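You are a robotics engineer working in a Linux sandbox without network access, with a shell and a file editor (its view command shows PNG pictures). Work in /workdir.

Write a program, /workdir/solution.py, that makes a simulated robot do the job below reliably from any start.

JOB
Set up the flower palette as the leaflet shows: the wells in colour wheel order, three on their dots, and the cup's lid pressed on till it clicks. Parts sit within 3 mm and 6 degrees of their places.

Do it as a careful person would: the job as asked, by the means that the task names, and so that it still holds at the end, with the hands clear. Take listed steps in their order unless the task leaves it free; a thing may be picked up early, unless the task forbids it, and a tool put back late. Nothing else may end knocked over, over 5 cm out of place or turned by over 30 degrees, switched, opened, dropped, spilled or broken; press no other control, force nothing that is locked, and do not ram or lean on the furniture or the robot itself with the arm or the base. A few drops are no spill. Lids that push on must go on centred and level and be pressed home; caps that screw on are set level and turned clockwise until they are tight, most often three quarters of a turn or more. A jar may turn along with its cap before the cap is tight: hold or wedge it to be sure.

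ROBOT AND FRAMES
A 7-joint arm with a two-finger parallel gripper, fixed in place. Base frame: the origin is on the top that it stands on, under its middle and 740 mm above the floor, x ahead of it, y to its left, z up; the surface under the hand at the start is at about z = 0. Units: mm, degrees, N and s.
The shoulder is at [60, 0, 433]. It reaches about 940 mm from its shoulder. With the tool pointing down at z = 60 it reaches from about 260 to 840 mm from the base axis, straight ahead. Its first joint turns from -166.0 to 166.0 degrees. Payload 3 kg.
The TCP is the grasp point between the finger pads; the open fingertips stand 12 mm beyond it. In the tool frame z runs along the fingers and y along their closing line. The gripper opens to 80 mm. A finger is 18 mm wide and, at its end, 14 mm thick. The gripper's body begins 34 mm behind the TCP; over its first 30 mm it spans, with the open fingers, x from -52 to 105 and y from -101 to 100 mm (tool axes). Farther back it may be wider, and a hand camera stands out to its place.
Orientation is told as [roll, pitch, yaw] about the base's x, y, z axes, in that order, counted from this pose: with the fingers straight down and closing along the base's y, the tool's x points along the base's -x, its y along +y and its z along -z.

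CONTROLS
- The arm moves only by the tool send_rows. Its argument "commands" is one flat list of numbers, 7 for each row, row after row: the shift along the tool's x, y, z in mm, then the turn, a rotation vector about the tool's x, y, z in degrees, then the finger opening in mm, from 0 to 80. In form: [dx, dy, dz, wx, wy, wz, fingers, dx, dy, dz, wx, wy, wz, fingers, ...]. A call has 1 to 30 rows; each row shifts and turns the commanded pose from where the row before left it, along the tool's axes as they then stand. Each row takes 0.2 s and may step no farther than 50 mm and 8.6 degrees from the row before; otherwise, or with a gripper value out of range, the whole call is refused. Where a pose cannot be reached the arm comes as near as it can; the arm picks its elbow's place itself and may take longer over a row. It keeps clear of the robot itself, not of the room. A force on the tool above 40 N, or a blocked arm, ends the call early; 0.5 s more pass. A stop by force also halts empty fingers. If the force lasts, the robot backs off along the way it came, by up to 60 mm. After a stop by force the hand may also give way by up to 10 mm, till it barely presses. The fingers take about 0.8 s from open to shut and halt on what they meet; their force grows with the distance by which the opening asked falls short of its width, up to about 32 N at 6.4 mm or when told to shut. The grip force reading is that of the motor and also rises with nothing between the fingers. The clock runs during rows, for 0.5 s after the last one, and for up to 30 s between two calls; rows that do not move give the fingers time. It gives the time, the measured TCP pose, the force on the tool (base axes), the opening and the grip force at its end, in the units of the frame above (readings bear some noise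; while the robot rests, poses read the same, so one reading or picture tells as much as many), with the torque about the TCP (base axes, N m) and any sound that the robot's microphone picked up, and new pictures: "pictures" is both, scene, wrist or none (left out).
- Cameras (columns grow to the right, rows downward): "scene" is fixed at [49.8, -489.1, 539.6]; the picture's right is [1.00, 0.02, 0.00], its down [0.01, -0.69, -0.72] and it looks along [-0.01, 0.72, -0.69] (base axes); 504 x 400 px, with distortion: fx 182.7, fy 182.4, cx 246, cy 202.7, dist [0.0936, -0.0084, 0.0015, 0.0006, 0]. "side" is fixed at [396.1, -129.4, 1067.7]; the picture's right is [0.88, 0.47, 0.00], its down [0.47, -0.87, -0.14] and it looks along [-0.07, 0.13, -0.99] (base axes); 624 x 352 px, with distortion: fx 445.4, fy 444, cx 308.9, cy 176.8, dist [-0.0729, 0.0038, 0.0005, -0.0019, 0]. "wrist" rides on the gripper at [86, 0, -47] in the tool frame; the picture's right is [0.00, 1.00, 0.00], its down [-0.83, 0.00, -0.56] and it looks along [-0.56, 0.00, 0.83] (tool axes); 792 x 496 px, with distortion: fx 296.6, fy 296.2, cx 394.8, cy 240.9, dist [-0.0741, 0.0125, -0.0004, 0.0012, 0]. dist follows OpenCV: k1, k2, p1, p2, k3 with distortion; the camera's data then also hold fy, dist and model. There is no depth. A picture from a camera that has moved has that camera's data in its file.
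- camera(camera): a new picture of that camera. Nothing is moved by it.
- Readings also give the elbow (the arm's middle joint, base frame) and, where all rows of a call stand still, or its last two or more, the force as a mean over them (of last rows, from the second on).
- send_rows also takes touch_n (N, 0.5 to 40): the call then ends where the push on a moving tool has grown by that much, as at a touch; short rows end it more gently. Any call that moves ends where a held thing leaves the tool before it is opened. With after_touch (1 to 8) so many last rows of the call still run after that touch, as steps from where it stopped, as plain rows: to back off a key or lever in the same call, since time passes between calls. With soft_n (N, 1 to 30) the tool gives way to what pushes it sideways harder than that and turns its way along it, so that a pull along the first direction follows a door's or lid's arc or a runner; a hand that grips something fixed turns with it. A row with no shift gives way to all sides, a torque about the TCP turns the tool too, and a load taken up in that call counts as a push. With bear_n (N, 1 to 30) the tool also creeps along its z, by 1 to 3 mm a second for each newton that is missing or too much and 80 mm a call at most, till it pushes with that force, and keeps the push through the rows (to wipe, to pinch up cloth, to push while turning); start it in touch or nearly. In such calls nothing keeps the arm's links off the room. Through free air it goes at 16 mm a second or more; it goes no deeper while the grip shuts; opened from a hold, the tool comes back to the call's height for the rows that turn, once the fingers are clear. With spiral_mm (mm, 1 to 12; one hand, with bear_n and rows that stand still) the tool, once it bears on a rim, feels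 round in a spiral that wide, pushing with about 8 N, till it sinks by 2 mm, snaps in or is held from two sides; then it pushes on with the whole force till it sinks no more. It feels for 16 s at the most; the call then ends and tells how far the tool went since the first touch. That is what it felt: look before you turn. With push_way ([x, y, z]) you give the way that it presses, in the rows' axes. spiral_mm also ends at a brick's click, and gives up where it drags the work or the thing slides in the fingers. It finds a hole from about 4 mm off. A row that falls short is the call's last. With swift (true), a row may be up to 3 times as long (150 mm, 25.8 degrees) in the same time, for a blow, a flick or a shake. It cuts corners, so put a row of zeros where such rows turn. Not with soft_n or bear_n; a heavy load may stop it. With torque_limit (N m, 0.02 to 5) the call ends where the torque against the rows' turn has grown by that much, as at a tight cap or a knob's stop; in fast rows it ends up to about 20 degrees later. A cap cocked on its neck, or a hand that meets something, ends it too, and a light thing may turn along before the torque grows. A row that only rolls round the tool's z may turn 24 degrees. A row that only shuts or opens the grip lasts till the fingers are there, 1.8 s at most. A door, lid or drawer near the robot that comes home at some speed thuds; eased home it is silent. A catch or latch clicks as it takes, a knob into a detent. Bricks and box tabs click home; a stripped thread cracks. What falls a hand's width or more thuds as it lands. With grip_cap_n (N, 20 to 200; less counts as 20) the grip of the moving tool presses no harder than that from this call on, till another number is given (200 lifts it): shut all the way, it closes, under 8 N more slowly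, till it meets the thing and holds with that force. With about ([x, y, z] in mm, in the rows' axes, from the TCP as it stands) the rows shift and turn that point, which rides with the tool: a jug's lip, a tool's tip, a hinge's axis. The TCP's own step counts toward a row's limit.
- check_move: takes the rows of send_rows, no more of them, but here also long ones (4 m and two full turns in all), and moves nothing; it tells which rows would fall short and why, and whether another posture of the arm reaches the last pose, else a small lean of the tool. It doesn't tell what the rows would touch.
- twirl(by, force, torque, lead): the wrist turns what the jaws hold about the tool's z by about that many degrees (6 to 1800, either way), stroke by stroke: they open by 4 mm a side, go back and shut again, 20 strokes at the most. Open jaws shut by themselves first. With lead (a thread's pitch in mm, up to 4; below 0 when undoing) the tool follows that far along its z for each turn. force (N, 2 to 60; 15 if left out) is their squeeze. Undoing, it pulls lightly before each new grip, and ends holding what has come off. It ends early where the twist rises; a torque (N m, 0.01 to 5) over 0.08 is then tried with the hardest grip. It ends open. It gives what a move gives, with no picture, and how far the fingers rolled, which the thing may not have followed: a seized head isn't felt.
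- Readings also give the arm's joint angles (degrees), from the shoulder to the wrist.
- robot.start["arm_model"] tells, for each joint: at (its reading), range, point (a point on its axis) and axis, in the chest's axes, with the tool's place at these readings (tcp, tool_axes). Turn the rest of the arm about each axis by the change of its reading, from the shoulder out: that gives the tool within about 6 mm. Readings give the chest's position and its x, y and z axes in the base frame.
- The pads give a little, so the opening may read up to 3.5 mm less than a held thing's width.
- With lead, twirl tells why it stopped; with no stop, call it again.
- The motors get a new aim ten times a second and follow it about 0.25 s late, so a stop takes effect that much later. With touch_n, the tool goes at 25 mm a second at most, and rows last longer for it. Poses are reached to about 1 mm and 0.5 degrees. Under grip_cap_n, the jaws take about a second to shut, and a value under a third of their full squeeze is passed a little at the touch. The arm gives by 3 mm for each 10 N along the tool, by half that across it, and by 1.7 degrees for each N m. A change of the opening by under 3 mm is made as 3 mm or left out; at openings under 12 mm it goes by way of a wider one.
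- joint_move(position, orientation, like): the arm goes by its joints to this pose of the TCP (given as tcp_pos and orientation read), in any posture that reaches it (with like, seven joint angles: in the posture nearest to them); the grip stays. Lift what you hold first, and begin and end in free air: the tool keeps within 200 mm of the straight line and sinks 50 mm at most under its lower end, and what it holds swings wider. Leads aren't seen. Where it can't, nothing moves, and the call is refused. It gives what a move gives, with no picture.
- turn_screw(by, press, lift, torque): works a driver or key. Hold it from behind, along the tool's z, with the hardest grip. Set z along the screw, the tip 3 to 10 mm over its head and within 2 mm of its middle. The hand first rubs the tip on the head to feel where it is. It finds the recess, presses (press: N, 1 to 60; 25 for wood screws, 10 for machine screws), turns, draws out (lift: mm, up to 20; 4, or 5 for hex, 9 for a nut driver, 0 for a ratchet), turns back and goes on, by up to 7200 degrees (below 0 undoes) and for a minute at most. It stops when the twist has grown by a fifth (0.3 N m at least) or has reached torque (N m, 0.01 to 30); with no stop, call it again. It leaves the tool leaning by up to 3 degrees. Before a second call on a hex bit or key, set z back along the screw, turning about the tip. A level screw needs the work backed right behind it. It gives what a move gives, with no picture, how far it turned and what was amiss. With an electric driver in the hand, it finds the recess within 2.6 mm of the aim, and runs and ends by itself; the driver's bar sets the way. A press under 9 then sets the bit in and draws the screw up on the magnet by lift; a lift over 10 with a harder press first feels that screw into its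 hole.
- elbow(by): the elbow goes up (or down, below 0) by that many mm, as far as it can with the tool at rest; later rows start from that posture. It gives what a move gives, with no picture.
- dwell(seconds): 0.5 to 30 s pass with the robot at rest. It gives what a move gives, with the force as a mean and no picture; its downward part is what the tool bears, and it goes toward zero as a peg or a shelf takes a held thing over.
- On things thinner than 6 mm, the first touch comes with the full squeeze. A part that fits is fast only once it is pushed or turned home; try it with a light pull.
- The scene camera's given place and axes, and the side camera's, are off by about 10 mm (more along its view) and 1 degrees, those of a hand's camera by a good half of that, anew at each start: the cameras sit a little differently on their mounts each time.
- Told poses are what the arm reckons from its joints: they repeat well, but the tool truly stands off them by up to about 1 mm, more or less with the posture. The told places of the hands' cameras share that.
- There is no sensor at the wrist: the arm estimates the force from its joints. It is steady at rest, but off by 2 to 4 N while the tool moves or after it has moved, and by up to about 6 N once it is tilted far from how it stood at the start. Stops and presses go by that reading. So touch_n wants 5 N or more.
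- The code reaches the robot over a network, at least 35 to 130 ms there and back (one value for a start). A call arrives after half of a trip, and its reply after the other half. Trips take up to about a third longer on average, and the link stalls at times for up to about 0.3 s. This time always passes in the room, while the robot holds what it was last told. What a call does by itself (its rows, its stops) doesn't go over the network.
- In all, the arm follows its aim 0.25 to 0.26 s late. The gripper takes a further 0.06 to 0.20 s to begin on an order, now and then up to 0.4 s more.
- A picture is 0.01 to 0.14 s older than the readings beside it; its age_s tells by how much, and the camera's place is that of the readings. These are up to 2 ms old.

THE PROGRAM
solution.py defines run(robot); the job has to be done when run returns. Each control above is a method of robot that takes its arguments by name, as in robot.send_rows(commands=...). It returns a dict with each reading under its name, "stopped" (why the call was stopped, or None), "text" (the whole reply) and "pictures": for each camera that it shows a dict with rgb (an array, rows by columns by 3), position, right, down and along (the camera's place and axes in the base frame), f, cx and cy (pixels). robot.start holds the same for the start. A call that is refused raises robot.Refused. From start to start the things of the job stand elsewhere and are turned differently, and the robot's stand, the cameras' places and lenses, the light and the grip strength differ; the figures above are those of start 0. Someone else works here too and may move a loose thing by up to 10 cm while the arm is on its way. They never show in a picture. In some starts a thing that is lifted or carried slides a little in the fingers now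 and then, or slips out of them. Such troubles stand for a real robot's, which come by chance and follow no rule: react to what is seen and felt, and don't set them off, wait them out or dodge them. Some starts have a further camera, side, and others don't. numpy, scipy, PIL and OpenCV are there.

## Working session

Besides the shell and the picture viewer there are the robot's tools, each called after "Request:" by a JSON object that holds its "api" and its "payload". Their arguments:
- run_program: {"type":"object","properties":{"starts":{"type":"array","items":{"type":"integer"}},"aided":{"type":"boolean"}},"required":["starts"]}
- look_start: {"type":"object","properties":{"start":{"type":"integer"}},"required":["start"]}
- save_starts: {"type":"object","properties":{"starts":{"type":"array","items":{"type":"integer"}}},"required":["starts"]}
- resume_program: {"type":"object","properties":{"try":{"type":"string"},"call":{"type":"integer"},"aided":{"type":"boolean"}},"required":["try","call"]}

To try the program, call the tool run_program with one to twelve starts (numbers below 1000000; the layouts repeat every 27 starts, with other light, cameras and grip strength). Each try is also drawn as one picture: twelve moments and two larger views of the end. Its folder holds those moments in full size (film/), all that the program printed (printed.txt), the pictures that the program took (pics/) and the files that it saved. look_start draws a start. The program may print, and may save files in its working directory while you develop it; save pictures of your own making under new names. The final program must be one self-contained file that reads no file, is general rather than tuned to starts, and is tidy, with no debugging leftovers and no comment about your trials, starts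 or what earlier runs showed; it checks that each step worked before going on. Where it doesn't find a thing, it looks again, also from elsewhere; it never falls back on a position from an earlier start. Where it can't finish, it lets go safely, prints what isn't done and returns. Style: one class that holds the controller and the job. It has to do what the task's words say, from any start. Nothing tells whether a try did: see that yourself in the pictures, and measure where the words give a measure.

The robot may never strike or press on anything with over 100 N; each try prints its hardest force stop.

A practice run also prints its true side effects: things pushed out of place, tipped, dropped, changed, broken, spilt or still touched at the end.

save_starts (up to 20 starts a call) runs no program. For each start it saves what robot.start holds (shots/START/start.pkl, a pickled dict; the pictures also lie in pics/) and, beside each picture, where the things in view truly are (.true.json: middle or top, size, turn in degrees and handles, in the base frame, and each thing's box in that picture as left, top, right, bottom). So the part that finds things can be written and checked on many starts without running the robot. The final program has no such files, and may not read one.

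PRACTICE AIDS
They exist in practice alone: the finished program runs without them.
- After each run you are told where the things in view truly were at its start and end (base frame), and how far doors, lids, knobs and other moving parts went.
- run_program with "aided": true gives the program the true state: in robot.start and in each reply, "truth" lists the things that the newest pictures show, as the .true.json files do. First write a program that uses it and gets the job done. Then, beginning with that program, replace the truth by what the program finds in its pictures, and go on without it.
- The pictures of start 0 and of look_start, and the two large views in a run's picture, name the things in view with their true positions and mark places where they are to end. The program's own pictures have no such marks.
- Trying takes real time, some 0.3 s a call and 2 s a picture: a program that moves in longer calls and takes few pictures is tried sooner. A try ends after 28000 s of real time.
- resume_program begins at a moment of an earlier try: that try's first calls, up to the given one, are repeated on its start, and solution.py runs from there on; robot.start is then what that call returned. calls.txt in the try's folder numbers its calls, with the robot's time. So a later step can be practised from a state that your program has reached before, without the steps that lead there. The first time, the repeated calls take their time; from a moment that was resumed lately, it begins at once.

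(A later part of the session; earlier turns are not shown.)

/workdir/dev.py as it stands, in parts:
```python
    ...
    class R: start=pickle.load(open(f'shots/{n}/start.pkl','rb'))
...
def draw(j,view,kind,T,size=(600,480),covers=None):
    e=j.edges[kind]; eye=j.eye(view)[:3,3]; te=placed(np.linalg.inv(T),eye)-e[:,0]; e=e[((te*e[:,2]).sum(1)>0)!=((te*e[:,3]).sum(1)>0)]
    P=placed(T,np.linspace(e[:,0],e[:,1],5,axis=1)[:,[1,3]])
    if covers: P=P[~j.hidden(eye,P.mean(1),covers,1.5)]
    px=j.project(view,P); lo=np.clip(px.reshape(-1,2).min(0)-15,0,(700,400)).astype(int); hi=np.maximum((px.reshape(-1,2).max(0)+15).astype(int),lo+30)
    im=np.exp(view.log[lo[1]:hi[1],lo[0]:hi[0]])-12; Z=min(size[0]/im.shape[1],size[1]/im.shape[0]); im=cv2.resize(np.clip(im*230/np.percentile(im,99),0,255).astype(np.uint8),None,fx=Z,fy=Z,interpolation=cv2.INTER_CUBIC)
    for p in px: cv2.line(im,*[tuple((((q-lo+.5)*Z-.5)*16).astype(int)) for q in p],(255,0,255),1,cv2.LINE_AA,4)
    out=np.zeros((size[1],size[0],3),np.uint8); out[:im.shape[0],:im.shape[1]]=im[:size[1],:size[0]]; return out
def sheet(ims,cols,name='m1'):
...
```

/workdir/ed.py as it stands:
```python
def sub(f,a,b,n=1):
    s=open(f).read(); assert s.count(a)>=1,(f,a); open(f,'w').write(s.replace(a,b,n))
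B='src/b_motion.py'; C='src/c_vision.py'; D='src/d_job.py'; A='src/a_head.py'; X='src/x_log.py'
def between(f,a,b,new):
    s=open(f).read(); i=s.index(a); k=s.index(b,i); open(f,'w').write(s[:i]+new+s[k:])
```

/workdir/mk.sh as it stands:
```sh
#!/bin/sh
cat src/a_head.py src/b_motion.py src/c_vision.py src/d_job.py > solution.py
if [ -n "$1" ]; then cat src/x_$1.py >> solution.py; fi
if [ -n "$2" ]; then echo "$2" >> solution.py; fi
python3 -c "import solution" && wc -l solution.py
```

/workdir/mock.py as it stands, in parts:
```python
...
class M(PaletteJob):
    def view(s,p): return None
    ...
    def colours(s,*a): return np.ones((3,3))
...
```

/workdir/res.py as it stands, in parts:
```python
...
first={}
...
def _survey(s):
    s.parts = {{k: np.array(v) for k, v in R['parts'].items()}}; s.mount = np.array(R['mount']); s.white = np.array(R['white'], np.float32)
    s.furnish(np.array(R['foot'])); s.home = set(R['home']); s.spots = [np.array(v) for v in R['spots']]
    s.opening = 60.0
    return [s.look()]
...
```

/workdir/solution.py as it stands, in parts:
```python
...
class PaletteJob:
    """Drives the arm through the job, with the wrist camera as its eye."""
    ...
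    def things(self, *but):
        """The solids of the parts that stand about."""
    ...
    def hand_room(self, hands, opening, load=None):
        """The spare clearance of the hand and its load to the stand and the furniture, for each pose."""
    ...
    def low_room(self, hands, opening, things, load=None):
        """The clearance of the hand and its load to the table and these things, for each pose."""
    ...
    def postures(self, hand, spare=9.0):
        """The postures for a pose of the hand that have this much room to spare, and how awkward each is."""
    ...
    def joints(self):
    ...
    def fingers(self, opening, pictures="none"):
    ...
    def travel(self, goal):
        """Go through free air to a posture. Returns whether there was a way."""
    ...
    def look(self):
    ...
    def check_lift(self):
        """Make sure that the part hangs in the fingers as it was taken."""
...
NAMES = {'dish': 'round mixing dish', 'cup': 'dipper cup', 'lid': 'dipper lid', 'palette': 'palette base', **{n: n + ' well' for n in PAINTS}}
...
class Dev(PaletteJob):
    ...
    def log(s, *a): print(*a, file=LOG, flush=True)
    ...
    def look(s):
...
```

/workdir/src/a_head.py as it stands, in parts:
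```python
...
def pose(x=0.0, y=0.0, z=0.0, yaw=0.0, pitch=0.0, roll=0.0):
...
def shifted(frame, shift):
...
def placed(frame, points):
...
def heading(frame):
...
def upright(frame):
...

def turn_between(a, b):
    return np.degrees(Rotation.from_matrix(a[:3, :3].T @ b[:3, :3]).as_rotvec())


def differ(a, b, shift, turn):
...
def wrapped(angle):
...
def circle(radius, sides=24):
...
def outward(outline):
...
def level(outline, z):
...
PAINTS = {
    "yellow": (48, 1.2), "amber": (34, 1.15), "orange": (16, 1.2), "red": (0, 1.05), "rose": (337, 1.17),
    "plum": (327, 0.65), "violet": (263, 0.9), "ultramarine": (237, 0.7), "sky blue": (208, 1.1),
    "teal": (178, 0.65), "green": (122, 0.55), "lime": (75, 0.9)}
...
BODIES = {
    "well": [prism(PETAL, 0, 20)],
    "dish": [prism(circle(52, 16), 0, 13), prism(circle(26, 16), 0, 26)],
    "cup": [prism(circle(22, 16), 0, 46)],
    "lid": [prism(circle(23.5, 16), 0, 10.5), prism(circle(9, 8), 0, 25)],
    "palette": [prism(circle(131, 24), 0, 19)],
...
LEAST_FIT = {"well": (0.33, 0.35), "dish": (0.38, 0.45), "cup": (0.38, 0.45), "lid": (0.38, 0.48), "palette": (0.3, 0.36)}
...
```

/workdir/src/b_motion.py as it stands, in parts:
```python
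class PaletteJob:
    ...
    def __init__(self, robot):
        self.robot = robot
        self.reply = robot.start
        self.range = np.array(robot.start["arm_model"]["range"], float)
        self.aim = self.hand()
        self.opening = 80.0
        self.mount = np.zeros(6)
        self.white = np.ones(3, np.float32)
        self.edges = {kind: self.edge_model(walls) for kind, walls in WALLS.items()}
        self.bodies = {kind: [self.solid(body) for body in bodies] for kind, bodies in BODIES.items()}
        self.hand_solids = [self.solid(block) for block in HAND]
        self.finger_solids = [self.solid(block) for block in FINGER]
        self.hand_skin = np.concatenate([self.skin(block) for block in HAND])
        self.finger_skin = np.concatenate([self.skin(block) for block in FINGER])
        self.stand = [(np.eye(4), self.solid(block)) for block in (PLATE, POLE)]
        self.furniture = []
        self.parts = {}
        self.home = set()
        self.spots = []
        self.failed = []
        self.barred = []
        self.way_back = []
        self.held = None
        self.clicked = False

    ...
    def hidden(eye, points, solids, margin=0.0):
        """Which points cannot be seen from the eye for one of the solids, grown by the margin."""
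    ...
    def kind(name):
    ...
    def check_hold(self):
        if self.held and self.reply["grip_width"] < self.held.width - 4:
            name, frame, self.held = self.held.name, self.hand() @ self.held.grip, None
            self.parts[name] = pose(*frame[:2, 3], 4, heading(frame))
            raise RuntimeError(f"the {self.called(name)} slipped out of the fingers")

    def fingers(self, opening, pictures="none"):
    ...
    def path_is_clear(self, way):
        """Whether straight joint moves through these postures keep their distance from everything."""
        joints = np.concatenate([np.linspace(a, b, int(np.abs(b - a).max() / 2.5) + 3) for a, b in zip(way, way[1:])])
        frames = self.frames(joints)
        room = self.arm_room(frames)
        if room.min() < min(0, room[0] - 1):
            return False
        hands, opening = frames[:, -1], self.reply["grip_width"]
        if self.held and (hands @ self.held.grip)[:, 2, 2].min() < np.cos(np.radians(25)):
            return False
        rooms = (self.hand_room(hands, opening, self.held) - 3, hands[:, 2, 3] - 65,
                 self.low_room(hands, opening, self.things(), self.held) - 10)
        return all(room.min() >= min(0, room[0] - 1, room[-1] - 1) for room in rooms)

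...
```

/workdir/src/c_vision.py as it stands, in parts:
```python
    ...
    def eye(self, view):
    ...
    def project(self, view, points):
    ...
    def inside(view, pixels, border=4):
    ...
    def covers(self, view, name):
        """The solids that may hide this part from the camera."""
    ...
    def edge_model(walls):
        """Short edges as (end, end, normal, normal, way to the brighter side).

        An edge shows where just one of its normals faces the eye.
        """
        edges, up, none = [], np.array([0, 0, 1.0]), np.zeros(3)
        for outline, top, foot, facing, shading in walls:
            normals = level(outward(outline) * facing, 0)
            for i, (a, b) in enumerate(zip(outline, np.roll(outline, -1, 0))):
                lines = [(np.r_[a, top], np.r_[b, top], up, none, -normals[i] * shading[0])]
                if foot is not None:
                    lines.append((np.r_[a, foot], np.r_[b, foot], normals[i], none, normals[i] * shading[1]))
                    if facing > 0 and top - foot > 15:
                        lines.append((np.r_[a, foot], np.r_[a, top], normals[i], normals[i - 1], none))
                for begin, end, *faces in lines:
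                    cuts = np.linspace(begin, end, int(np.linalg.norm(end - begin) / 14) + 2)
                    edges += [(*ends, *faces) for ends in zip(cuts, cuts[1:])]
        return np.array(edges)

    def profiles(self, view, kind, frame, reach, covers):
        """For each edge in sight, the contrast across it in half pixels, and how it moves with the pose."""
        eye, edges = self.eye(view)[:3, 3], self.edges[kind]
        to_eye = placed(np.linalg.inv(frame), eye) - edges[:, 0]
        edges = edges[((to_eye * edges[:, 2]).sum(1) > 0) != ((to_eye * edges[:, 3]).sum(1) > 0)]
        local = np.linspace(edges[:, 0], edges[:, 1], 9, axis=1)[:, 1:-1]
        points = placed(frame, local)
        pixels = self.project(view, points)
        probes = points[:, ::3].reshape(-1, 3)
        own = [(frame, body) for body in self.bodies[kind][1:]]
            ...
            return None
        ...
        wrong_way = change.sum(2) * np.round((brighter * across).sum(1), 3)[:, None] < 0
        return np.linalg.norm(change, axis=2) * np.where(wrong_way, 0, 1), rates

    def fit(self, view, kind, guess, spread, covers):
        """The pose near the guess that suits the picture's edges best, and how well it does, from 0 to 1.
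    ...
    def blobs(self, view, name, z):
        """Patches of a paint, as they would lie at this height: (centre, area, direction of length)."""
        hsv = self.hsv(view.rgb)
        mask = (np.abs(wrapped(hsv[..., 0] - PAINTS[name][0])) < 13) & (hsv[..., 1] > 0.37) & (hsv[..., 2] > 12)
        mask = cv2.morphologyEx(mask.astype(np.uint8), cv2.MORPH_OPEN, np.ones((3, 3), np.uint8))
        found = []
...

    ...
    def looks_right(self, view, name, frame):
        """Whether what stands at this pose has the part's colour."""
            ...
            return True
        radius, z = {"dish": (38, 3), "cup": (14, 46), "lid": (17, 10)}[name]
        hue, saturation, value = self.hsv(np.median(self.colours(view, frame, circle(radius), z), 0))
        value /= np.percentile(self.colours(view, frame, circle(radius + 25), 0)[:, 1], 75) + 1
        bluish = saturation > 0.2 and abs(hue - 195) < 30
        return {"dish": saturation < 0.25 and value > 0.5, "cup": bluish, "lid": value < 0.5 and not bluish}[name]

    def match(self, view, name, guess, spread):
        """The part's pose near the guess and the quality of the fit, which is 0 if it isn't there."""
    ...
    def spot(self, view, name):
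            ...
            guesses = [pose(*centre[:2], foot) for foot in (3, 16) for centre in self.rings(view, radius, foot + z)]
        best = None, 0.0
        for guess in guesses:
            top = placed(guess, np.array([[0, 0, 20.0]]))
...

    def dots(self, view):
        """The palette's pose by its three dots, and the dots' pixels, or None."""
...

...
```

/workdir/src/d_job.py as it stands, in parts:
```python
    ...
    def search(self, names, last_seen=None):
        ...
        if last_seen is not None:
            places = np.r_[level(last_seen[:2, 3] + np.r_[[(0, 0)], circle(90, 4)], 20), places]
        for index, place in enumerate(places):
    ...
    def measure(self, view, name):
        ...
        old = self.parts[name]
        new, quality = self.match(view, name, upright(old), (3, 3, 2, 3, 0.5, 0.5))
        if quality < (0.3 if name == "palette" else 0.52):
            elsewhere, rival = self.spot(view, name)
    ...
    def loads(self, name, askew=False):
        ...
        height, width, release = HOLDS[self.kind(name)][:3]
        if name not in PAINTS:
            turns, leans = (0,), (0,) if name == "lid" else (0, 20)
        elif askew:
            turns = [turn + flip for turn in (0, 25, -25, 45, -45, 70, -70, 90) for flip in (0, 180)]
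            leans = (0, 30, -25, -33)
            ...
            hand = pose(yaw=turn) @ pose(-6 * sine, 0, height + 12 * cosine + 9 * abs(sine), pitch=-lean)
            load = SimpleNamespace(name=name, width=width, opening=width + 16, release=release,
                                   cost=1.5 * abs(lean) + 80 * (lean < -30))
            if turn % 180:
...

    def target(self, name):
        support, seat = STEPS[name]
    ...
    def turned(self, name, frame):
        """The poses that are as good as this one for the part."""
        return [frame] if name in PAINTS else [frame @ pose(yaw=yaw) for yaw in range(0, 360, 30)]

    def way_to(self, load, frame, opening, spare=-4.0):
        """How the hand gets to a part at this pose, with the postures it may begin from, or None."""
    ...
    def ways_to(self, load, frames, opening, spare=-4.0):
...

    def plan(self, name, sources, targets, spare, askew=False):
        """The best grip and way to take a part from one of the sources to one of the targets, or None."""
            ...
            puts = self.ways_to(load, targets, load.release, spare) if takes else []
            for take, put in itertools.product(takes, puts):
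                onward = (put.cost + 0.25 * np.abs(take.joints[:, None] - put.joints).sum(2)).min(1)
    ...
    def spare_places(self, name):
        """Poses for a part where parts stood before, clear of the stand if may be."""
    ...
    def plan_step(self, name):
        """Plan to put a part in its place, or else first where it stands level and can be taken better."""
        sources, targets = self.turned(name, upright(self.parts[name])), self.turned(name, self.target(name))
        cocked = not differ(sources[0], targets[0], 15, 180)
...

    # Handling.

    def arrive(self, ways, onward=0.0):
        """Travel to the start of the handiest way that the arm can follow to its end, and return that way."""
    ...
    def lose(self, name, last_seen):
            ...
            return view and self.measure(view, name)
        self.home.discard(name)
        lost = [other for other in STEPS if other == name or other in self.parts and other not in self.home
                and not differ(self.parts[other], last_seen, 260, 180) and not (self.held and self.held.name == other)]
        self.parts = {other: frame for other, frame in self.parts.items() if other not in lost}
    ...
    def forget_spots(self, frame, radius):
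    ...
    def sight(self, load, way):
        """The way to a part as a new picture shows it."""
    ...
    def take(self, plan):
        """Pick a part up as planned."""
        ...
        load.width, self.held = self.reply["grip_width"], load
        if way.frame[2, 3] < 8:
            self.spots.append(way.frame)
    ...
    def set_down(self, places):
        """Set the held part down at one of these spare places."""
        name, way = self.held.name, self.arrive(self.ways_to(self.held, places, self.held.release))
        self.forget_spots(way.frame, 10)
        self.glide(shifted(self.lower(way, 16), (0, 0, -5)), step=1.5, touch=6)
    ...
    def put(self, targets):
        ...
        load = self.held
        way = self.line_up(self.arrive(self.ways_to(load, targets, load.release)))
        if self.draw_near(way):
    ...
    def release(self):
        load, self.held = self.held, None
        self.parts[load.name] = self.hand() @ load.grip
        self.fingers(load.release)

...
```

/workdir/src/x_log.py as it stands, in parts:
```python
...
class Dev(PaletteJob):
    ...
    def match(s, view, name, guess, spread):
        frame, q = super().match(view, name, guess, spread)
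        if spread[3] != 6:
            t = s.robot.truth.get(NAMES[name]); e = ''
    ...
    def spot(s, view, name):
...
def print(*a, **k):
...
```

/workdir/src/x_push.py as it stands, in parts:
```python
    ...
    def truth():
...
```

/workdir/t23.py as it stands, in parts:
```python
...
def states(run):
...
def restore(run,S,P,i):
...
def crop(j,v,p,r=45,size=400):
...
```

View /workdir/runs/031_start114/film.png

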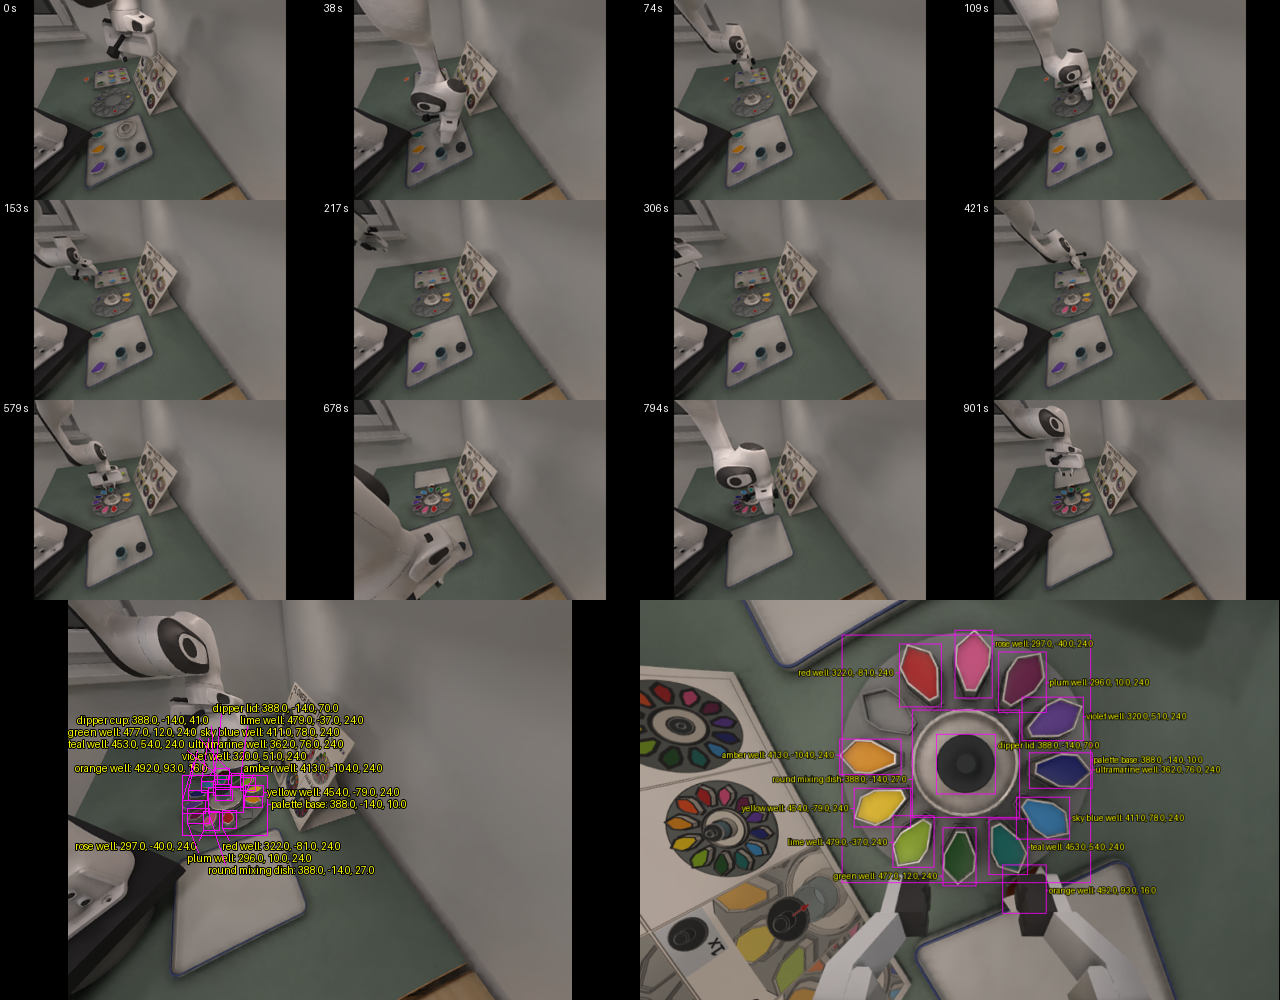

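```bash
cd /workdir && cat > t43.py <<'E'
exec(open('t23.py').read().split("if __name__")[0])
run='031_start114'; S,P=states(run); ims=[]
for i,s in enumerate(S):
    if 113<s['n']<140:
        j,v=restore(run,S,P,i); p=np.array([492,93,16.]); px=j.project(v,p[None])
        if j.inside(v,px,10)[0]: ims.append(crop(j,v,p,60,300)); print(i,s['n'],px)
run='029_start37'; S,P=states(run); k=0
for i,s in enumerate(S):
    if 394<s['n']<440 and k<4:
        j,v=restore(run,S,P,i); p=np.array([174,-139,26.]); px=j.project(v,p[None])
        if j.inside(v,px,10)[0] and not j.hidden(j.eye(v)[:3,3],p[None],j.stand[:1])[0]: ims.append(crop(j,v,p,70,300)); print(i,s['n'],px); k+=1
sheet(ims[:12],4)
E
python3 t43.py
```

```text
33 117 [[419.97966662 272.92376849]]
34 119 [[412.36725057 203.15421953]]
35 121 [[459.21124034 107.15959634]]
36 123 [[316.2243569  218.07226869]]
37 125 [[385.77404485 302.24412397]]
38 127 [[508.64489663 164.58855695]]
39 129 [[271.63195184  57.19726875]]
41 133 [[444.23599949 233.46907941]]
42 135 [[668.60698235 221.37066096]]
44 139 [[628.96097849 296.80307433]]
97 398 [[366.05771747  49.74885903]]
98 400 [[308.99623139  85.36558866]]
99 402 [[162.18734803 167.85713276]]
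100 404 [[319.35250178  84.06840138]]<string>:16: RuntimeWarning: invalid value encountered in power
<string>:16: RuntimeWarning: invalid value encountered in cast
```

View /workdir/pics/m1.png

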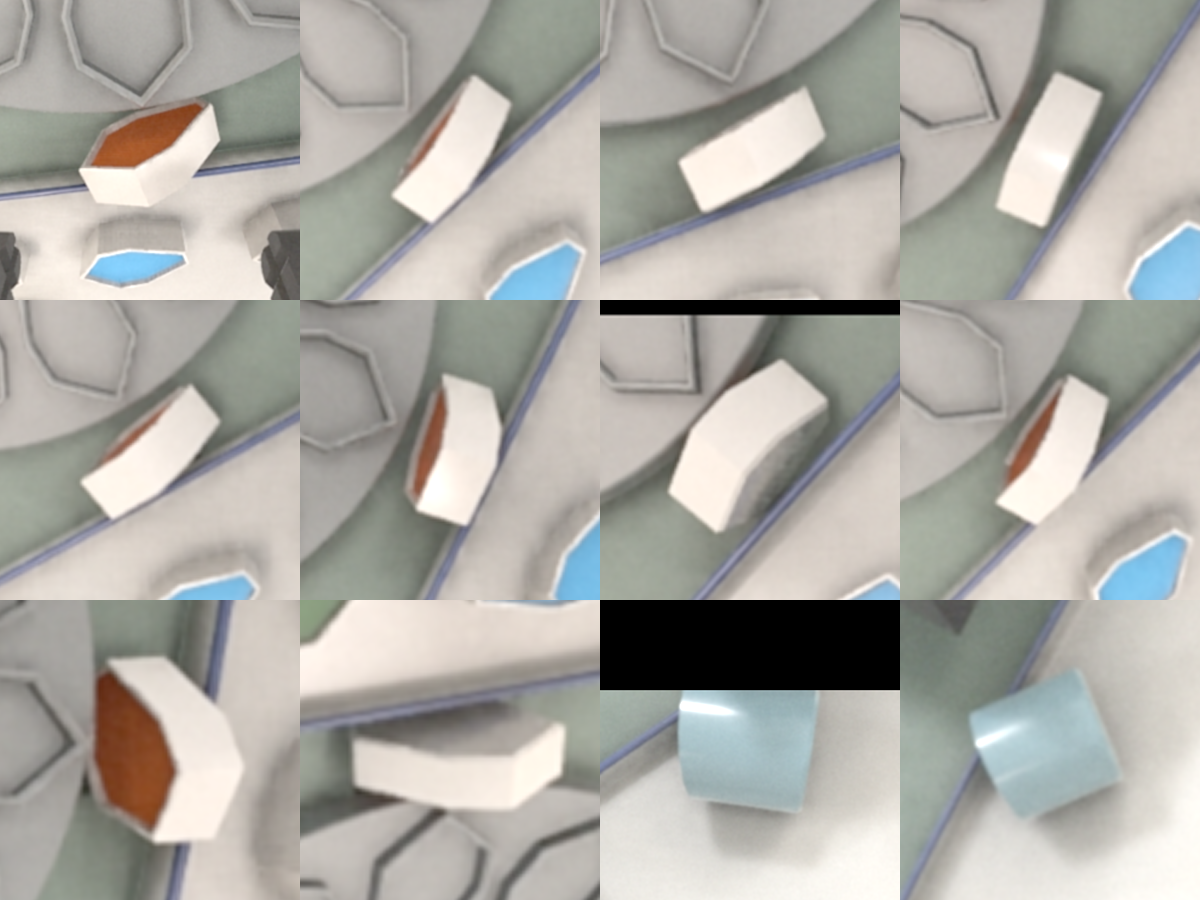

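```bash
cd /workdir && mkdir -p bak && cp -r src bak/src_031 && python3 - <<'E'
from ed import *
sub(A,'''def turn_between(a, b):''','''def tilt(frame):
    return np.degrees(np.arccos(min(frame[2, 2], 1)))


def fallen(frame):
    return tilt(frame) > 20


def turn_between(a, b):''')
sub(B,'''        self.home = set()
''','''        self.home = set()
        self.dropped = set()
''')
sub(B,'''            self.parts[name] = pose(*frame[:2, 3], 4, heading(frame))
''','''            self.parts[name] = pose(*frame[:2, 3], 4, heading(frame))
            self.dropped.add(name)
''')
sub(B,'''        if self.held and (hands @ self.held.grip)[:, 2, 2].min() < np.cos(np.radians(25)):
            return False
''','''        tilts = [tilt(hand @ self.held.grip) for hand in hands] if self.held else [0]
        if max(tilts) > max(25, tilts[0] + 10, tilts[-1] + 10):
            return False
''')
between(C,'''        """Short edges as''','''        return np.array(edges)''','''        """Short edges as (end, end, normal, normal, way to the brighter side, showing).

        Showing says whether the edge is seen when none, one or both of its normals face the eye.
        """
        edges, up, none = [], np.array([0, 0, 1.0]), np.zeros(3)
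        corner, hollow, outline_only = (0, 1, 1), (0, 0, 1), (0, 1, 0)
        for outline, top, foot, facing, shading in walls:
            normals = level(outward(outline) * facing, 0)
            for i, (a, b) in enumerate(zip(outline, np.roll(outline, -1, 0))):
                normal, outer = normals[i], facing > 0
                lines = [(np.r_[a, top], np.r_[b, top], up, normal * outer, -normal * shading[0], corner)]
                if foot is not None:
                    lines.append((np.r_[a, foot], np.r_[b, foot], normal, -up * facing, normal * shading[1],
                                  corner if outer else hollow))
                    if outer and top - foot > 15:
                        lines.append((np.r_[a, foot], np.r_[a, top], normal, normals[i - 1], none, outline_only))
                for begin, end, *faces in lines:
                    cuts = np.linspace(begin, end, int(np.linalg.norm(end - begin) / 14) + 2)
                    edges += [(*ends, *faces) for ends in zip(cuts, cuts[1:])]
''')
sub(C,'''        edges = edges[((to_eye * edges[:, 2]).sum(1) > 0) != ((to_eye * edges[:, 3]).sum(1) > 0)]
''','''        facing = ((to_eye[:, None] * edges[:, 2:4]).sum(2) > 0).sum(1)
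        edges = edges[edges[np.arange(len(edges)), 5, facing] > 0]
''')
sub(C,'''        return np.linalg.norm(change, axis=2) * np.where(wrong_way, 0, 1), rates''',
'''        return np.linalg.norm(change, axis=2) * (~wrong_way | fallen(frame)), rates''')
sub(C,'''        """Patches of a paint, as they would lie at this height: (centre, area, direction of length)."""
        hsv = self.hsv(view.rgb)
        mask = (np.abs(wrapped(hsv[..., 0] - PAINTS[name][0])) < 13) & (hsv[..., 1] > 0.37) & (hsv[..., 2] > 12)
''','''        """Patches of a part's colour, as they would lie at this height: (centre, area, direction of length)."""
        hsv = self.hsv(view.rgb)
        hue, play, saturation = (195, 22, 0.15) if name == "cup" else (PAINTS[name][0], 13, 0.37)
        mask = (np.abs(wrapped(hsv[..., 0] - hue)) < play) & (hsv[..., 1] > saturation) & (hsv[..., 2] > 12)
''')
sub(C,'''    def dots(self, view):''','''    def tumbles(self, view, name):
        """Guesses at a well or the cup that lies on its side or leans on something, with its top in sight."""
        if name == "cup":
            heights, middle, turns, slants = (24, 36), (0, 0, -23), range(0, 360, 20), [(0, 90)]
        else:
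            heights, middle, turns = (17, 28, 39), (-1.5, 0, -17), (-15, 0, 15, 165, 180, 195)
            slants = [(pitch, 0) for pitch in (25, -25)] + [(0, roll) for roll in (25, -25, 45, -45, 68, -68, 90, -90)]
        for z in heights:
            for centre, area, direction in self.blobs(view, name, z):
                to_eye = self.eye(view)[:3, 3] - centre
                for turn, slant in itertools.product(turns, slants) if 400 < area < 5000 else ():
                    guess = pose(*centre, direction + turn, *slant) @ pose(*middle)
                    if to_eye @ guess[:3, 2] > 0.35 * np.linalg.norm(to_eye):
                        yield guess

    def dots(self, view):''')
E
sed -i 's/e=e\[((te\*e\[:,2\]).sum(1)>0)!=((te\*e\[:,3\]).sum(1)>0)\]/e=e[e[np.arange(len(e)),5,((te[:,None]*e[:,2:4]).sum(2)>0).sum(1)]>0]/' dev.py
cat > t44.py <<'E'
exec(open('t23.py').read().split("if __name__")[0])
def six(T): return np.round(np.r_[T[:3,3],Rotation.from_matrix(T[:3,:3]).as_euler('ZYX',degrees=True)]).astype(int)
ims=[]
for run,name,lo,hi,p in (('031_start114','orange',113,200,(492,93,16.)),('029_start37','cup',394,450,(174,-139,26.))):
    S,P=states(run)
    for i,s in enumerate(S):
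        if lo<s['n']<hi:
            j,v=restore(run,S,P,i); j.parts.pop(name,None); t=time.time(); R=[]
            for g in j.tumbles(v,name):
                if j.hidden(j.eye(v)[:3,3],placed(g,np.array([[0,0,20.]])),j.covers(v,name))[0]: continue
                sp=np.array([3,3,3,5,5,5.]); sp[3]*=name!='cup'
                f,q=j.fit(v,j.kind(name),g,sp,j.covers(v,name)); R.append((q,f))
            if R:
                q,f=max(R,key=lambda r:r[0]); c=placed(f,np.array([0,0,23. if name=='cup' else 10]))
                print(name,s['n'],len(R),'q%.2f'%q,six(f),'err',np.round(c-p),'%.1fs'%(time.time()-t),j.looks_right(v,name,f))
                ims.append(draw(j,v,j.kind(name),f,(300,240)))
sheet(ims[:20],5)
E
python3 t44.py
```

```text
orange 117 126 q0.46 [494 100  21 -30 -13  91] err [-3. -2.  5.] 2.2s True
orange 131 90 q0.36 [ 214 -636    7  150   28   -3] err [-283. -727.   -0.] 1.4s False
orange 135 126 q0.48 [498 105  18 158  -6 -98] err [2. 3. 1.] 2.0s True
orange 170 30 q0.36 [ 202 -671   17  128    4   95] err [-282. -758.   -0.] 0.4s False
orange 174 126 q0.48 [479  84  33 -19  -6  39] err [-16. -15.  25.] 2.1s True
cup 400 6 q0.35 [ 159 -128   35   56    0   99] err [ 4. -2.  6.] 0.1s False
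cup 402 12 q0.54 [ 156 -155   23  141    0   89] err [-3.  2. -3.] 0.3s False
cup 404 8 q0.48 [ 156 -157   22  142    0   89] err [-3.  1. -3.] 0.2s False
cup 417 8 q0.58 [ 158 -156   26  140    0   91] err [-1.  1. -0.] 0.2s False
cup 421 12 q0.42 [281 258  36 -45   0  91] err [ 90. 381.  10.] 0.2s False
cup 431 12 q0.56 [ 186 -117   25  -39    0   91] err [-2.  4. -1.] 0.2s True
cup 437 13 q0.42 [248 223  36 139   0  91] err [ 89. 379.  10.] 0.3s False
cup 439 10 q0.41 [316 264  39 -65   0  88] err [121. 394.  14.] 0.2s False
```

View /workdir/pics/m1.png

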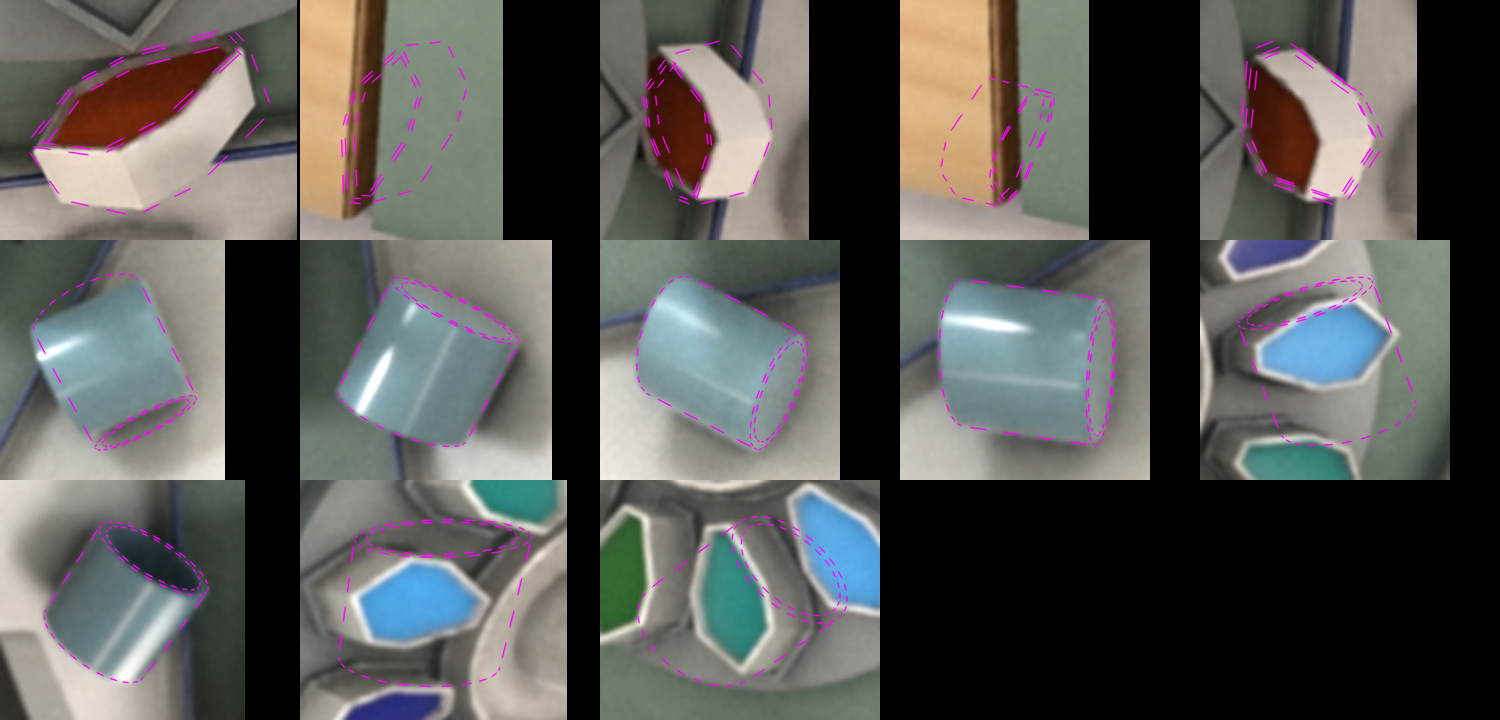

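```bash
cd /workdir && python3 - <<'E'
from ed import *
sub(C,'''            slants = [(pitch, 0) for pitch in (25, -25)] + [(0, roll) for roll in (25, -25, 45, -45, 68, -68, 90, -90)]
''','''            slants = [(pitch, roll) for pitch in (0, 25, -25) for roll in (0, 25, -25, 45, -45, 68, -68, 90, -90)]
''')
E
cat > t44.py <<'E'
exec(open('t23.py').read().split("if __name__")[0])
def six(T): return np.round(np.r_[T[:3,3],Rotation.from_matrix(T[:3,:3]).as_euler('ZYX',degrees=True)]).astype(int)
ims=[]
for run,name,lo,hi,p in (('031_start114','orange',113,600,(492,93,16.)),):
    S,P=states(run)
    for i,s in enumerate(S):
        if lo<s['n']<hi and len(ims)<15:
            j,v=restore(run,S,P,i); j.parts.pop(name,None); t=time.time(); R=[]
            if not any(np.linalg.norm(c-p)<40 and a>400 for c,a,d in j.blobs(v,name,17)): continue
            for g in j.tumbles(v,name):
                if np.linalg.norm(g[:3,3]-p)>80 or j.hidden(j.eye(v)[:3,3],placed(g,np.array([[0,0,20.]])),j.covers(v,name))[0]: continue
                sp=np.array([3,3,3,5,5,5.]); sp[3]*=name!='cup'
                f,q=j.fit(v,j.kind(name),g,sp,j.covers(v,name)); R.append((q,f))
            R.sort(key=lambda r:-r[0])
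            for q,f in R[:3]:
                c=placed(f,np.array([0,0,23. if name=='cup' else 10]))
                print(name,s['n'],len(R),'q%.2f'%q,six(f),'err',np.round(c-p),'%.1fs'%(time.time()-t),j.looks_right(v,name,f))
                ims.append(draw(j,v,j.kind(name),f,(260,220)))
sheet(ims[:18],6)
E
python3 t44.py
```

```text
orange 117 306 q0.62 [499 102  15 -36 -24  89] err [ 1.  1. -1.] 4.8s True
orange 117 306 q0.48 [493  99  23 -35 -22  93] err [-5. -2.  6.] 4.8s True
orange 117 306 q0.46 [499 102  14 160 -25 -88] err [ 4. -0. -2.] 4.8s True
orange 135 306 q0.65 [499 102  16 -36 -23  91] err [ 1.  1. -0.] 5.1s True
orange 135 306 q0.59 [496 100  19 -36 -24  91] err [-2. -1.  3.] 5.1s True
orange 135 306 q0.48 [ 493   98   28  164  -21 -100] err [-3. -4. 11.] 5.1s True
orange 174 306 q0.63 [499 102  16 -36 -23  91] err [ 1.  1. -0.] 5.0s True
orange 174 306 q0.55 [495  99  20 -36 -25  90] err [-2. -2.  4.] 5.0s True
orange 174 306 q0.48 [479  84  33 -19  -6  39] err [-16. -15.  25.] 5.0s True
orange 293 294 q0.57 [499 102  15 -36 -24  91] err [ 1.  0. -1.] 4.7s True
orange 293 294 q0.44 [504 104  15 152  -4 -95] err [ 7.  2. -2.] 4.7s True
orange 293 294 q0.44 [496 102  22 -30 -12  97] err [-1.  0.  5.] 4.7s True
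orange 295 276 q0.51 [500 102  14 -36 -23  89] err [ 2.  1. -2.] 4.5s True
orange 295 276 q0.48 [473  92  36 -29  -3  65] err [-23.  -8.  25.] 4.5s True
orange 295 276 q0.44 [474  94  35 153  -9 -61] err [-21.  -7.  24.] 4.5s True
```

View /workdir/pics/m1.png

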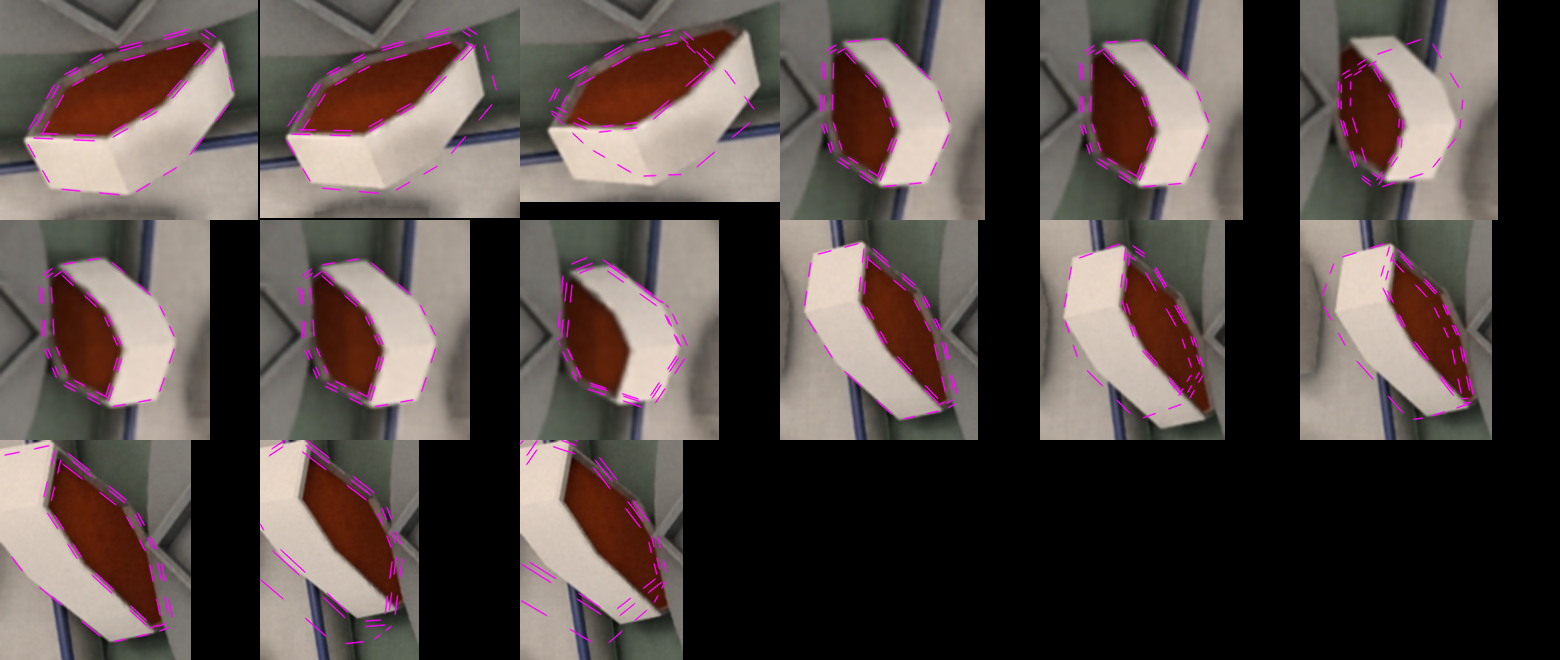

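```bash
cd /workdir && python3 - <<'E'
from ed import *
sub(A,'''def turn_between(a, b):''','''def settled(frame):
    return frame if fallen(frame) else upright(frame)


def turn_between(a, b):''')
between(C,'''        best = None, 0.0
        for guess in guesses:''','''    def tumbles''','''        best = self.best_match(view, name, guesses, (3, 3, 2, 6, 0, 0))
        if best[1] < 0.55 and name in self.dropped and self.kind(name) in ("well", "cup"):
            rival = self.best_match(view, name, self.tumbles(view, name), (3, 3, 3, 5, 5, 5))
            if rival[1] > max(best[1] + 0.04, 0.48):
                return rival
        return best

    def best_match(self, view, name, guesses, spread):
        """The best of the matches near these guesses that look like the part; low ones are the likelier."""
        kind, best = self.kind(name), (None, 0.0)
        for guess in guesses:
            top = placed(guess, np.array([[0, 0, 20.0]]))
            if not self.hidden(self.eye(view)[:3, 3], top, self.covers(view, name))[0]:
                frame, quality = self.match(view, name, guess, spread)
                quality -= 0.004 * max(placed(guess, BODIES[kind][0])[:, 2].min() - 3, 0)
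                if quality > max(best[1], LEAST_FIT[kind][1]) and self.looks_right(view, name, frame):
                    best = frame, quality
        return best

''')
sub(C,'''        radius, z = {"dish": (38, 3), "cup": (14, 46), "lid": (17, 10)}[name]
        hue, saturation, value = self.hsv(np.median(self.colours(view, frame, circle(radius), z), 0))
''','''        radius, z = {"dish": (38, 3), "cup": (14, 46), "lid": (17, 10)}[name]
        hue, saturation, value = self.hsv(np.median(self.colours(view, frame, circle(radius), z), 0))
        if fallen(frame):
            # The cup's open end is darker than its wall.
            wall = self.colours(view, pose(*placed(frame, np.array([0, 0, 20]))), circle(8), 20)
            return value < 0.55 * self.hsv(np.median(wall, 0))[2]
''')
sub(D,'''[(0, 0)], circle(90, 4)], 20)''','''[(0, 0)], circle(90, 4), circle(170, 6)], 20)''')
sub(D,'''        new, quality = self.match(view, name, upright(old), (3, 3, 2, 3, 0.5, 0.5))
''','''        play = 2 if fallen(old) else 0.5
        new, quality = self.match(view, name, settled(old), (3, 3, 2, 3, play, play))
''')
sub(D,'''release=release,
''','''release=release, rest=pose(),
''')
sub(D,'''    def target(self, name):''','''    def righting_loads(self, name):
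        """The grips for a part that has fallen over. It is turned up so far that it drops onto its foot when let go."""
        frame, body = self.parts[name], BODIES[self.kind(name)][0]
        top, turn = body[:, 2].max(), np.degrees(np.arctan2(frame[2, 1], frame[2, 0]))
        for lean, short, flip in itertools.product((38, 28, 15, 0), (0, 18, 30), (0, 180)):
            hand = pose(z=top / 2, yaw=turn, pitch=tilt(frame) - lean) @ pose(z=top / 5, yaw=flip)
            rest = pose(yaw=turn, pitch=-short) @ pose(yaw=-turn)
            width = np.ptp(body @ hand[:3, 1]) + 3
            yield SimpleNamespace(name=name, width=width, opening=width + 12, release=width + 12,
                                  grip=np.linalg.inv(hand), rest=shifted(rest, (0, 0, -placed(rest, body)[:, 2].min())),
                                  cost=lean + 2 * short + abs(tilt(frame) - lean - short))

    def target(self, name):''')
sub(D,'''        return [frame] if name in PAINTS else [frame @''','''        return [frame] if name in PAINTS or fallen(frame) else [frame @''')
between(D,'''    def plan(self, name''','''            for take, put in''','''    def ways_to_rest(self, load, places, spare=-4.0):
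        return self.ways_to(load, [place @ load.rest for place in places], load.release, spare)

    def plan(self, loads, sources, targets, spare):
        """The best grip and way to take a part from one of the sources to one of the targets, or None."""
        best = None
        for load in loads:
            if best and load.cost + 40 > best.cost:
                continue
            takes = self.ways_to(load, sources, load.opening, spare)
            puts = self.ways_to_rest(load, targets, spare) if takes else []
''')
between(D,'''        sources, targets = self.turned(name, upright''','''    # Handling.''','''        source = settled(self.parts[name])
        sources, targets = self.turned(name, source), self.turned(name, self.target(name))
        awry = fallen(source) or not differ(source, targets[0], 15, 180)
        for spare in (1.5, -1.5):
            plan = None if awry else self.plan(self.loads(name), sources, targets, spare)
            if not plan:
                loads = [load for load in self.loads(name) if self.ways_to_rest(load, targets, spare)][:3]
                places = [place for place in self.spare_places(name)
                          if any(self.way_to(load, place, load.opening, 15) for load in loads)]
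                loads = self.righting_loads(name) if fallen(source) else self.loads(name, askew=True)
                plan = self.plan(loads, sources, places[:6], spare)
            if plan:
                return plan
        return None

''')
sub(D,'''        self.home.discard(name)
        lost =''','''        self.home.discard(name)
        self.dropped.add(name)
        lost =''')
sub(D,'''        if name not in PAINTS:
            self.parts[name] = pose(*self.parts[name][:3, 3], heading(way.frame))
        frame = upright(self.parts[name])
''','''        if name not in PAINTS and not fallen(self.parts[name]):
            self.parts[name] = pose(*self.parts[name][:3, 3], heading(way.frame))
        frame = settled(self.parts[name])
''')
sub(D,'''        if way.frame[2, 3] < 8:''','''        if way.frame[2, 3] < 8 and not fallen(way.frame):''')
sub(D,'''self.arrive(self.ways_to(self.held, places, self.held.release))
        self.forget_spots(way.frame, 10)''','''self.arrive(self.ways_to_rest(self.held, places))
        self.forget_spots(way.frame, 15)''')
sub(D,'''self.arrive(self.ways_to(load, targets, load.release))''','''self.arrive(self.ways_to_rest(load, targets))''')
sub(D,'''        self.parts[load.name] = self.hand() @ load.grip
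''','''        self.parts[load.name] = self.hand() @ load.grip @ np.linalg.inv(load.rest)
''')
sub(X,"if spread[3] != 6:","if spread[3] not in (5, 6):")
sub('res.py',"    s.opening = 60.0","    s.opening = 60.0; s.dropped = set({sys.argv[3:]!r})")
E
grep -n "def ways_to\b" -A3 src/d_job.py
cat > t45.py <<'E'
exec(open('t23.py').read().split("if __name__")[0])
def six(T): return np.round(np.r_[T[:3,3],Rotation.from_matrix(T[:3,:3]).as_euler('ZYX',degrees=True)]).astype(int)
for run,name,lo,hi in (('031_start114','orange',113,140),('029_start37','cup',394,450)):
    S,P=states(run); first={}
    for x in S:
        if x['n']<=lo and x['held']: first.setdefault(x['held']['name'],x['parts'][x['held']['name']])
    for i,s in enumerate(S):
        if lo<s['n']<hi:
            j,v=restore(run,S,P,i); j.parts.pop(name,None); j.dropped={name}; j.spots=list(first.values()); t=time.time()
            f,q=j.spot(v,name)
            if q:
                j.parts[name]=f; p=j.plan_step(name)
                print(name,s['n'],'q%.2f'%q,six(f),p and (six(p.take.hand),'rest',round(tilt(p.load.rest)),round(p.cost),round(p.load.width)),'%.1fs'%(time.time()-t))
E
python3 t45.py
```

```text
184:    def ways_to(self, load, frames, opening, spare=-4.0):
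185-        return [way for way in (self.way_to(load, frame, opening, spare) for frame in frames) if way]
186-
187-    def ways_to_rest(self, load, places, spare=-4.0):
orange 117 q0.62 [499 102  15 -36 -24  89] (array([492,  92,  19,  54, -28,   0]), 'rest', 30, 399, 56) 6.5s
orange 135 q0.65 [499 102  16 -36 -23  91] (array([492,  92,  19,  55, -28,   0]), 'rest', 30, 415, 57) 6.0s
cup 431 q0.56 [ 186 -117   25  -39    0   91] None 2.3s
```

```bash
cd /workdir && python3 - <<'E'
from ed import *
between(D,'''    def righting_loads''','''    def target(self''','''    def righting_loads(self, name):
        """The grips for a part that has fallen over. It is turned up so far that it drops onto its foot when let go.

        As a last resort it is only moved, as it lies.
        """
        frame, body = self.parts[name], BODIES[self.kind(name)][0]
        top, bearing = body[:, 2].max(), np.degrees(np.arctan2(frame[2, 1], frame[2, 0]))
        middle = pose(z=top / 2, yaw=bearing, pitch=tilt(frame))
        for short, turn, lean in itertools.product((0, 18, 30, tilt(frame)), range(0, 360, 90), (38, 28, 15, 0, -15, -28)):
            hand = middle @ pose(yaw=turn, pitch=-lean) @ pose(z=top / 5)
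            rest = pose(yaw=bearing, pitch=-short) @ pose(yaw=-bearing)
            rest[2, 3] = -placed(rest, body)[:, 2].min()
            width = np.ptp(body @ hand[:3, 1]) + 3
            if tilt(rest @ hand) < 42:
                yield SimpleNamespace(
                    name=name, width=width, opening=width + 12, release=width + 12, grip=np.linalg.inv(hand), rest=rest,
                    cost=abs(lean) + tilt(rest @ hand) + (2 * short if short <= 30 else 1000))

''')
E
python3 t45.py
cat > src/x_drop.py <<'E'

# ---- dev: drop each part once on its way ----
RNG = np.random.default_rng(7)
DONE = set()
DROP = ['yellow', 'orange', 'rose', 'violet', 'sky blue', 'green', 'cup']
def _check(s):
    n = s.held.name
    if n in DONE or n not in DROP: return PaletteJob.check_lift(s)
    DONE.add(n)
    for _ in range(20):
        a, b = s.parts[n][:3, 3], s.parts['palette'][:3, 3]
        p = a + RNG.uniform(0, .8) * (b - a) + np.r_[RNG.normal(0, 25, 2), 0]
        hand = pose(p[0], p[1], RNG.uniform(72, 90) + 25 * (n == 'cup'), heading(s.aim) + RNG.uniform(-40, 40), -RNG.uniform(0, 35), RNG.uniform(-25, 25))
        if s.hand_room([hand], 60, s.held)[0] < 15 or s.low_room([hand], 60, s.things(), s.held)[0] < 8: continue
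        j, c = s.postures(hand)
        if not len(j): continue
        goal = j[(c + np.abs(j - s.joints()).sum(1)).argmin()]
        if s.travel(goal): break
    load, s.held = s.held, None
    s.fingers(load.width + 14)
    f = s.hand() @ load.grip
    s.parts[n] = pose(*f[:2, 3], 4, heading(f)); s.dropped.add(n)
    s.look(); s.log('DROPPED', n, s.robot.truth.get(NAMES[n]))
    raise RuntimeError('dropped ' + n)
Dev.check_lift = _check
E
./mk.sh log && cat src/x_drop.py >> solution.py && python3 -c "import solution"; python3 res.py 031_start114 113 orange
```

```text
orange 117 q0.62 [499 102  15 -36 -24  89] (array([492,  92,  19,  54, -28,   0]), 'rest', 30, 399, 56) 6.0s
orange 135 q0.65 [499 102  16 -36 -23  91] (array([492,  92,  19,  55, -28,   0]), 'rest', 30, 415, 57) 5.6s
cup 431 q0.56 [ 186 -117   25  -39    0   91] (array([ 176, -139,   32,  141,  -38,    0]), 'rest', 91, 1261, 50) 1.8s
1422 solution.py
1422 solution.py
112 ['amber', 'dish', 'yellow'] 4
```

```bash
cd /workdir && echo "ONLY = ['orange']" >> solution.py && python3 -c "import solution" && echo ok
```

```text
ok
```

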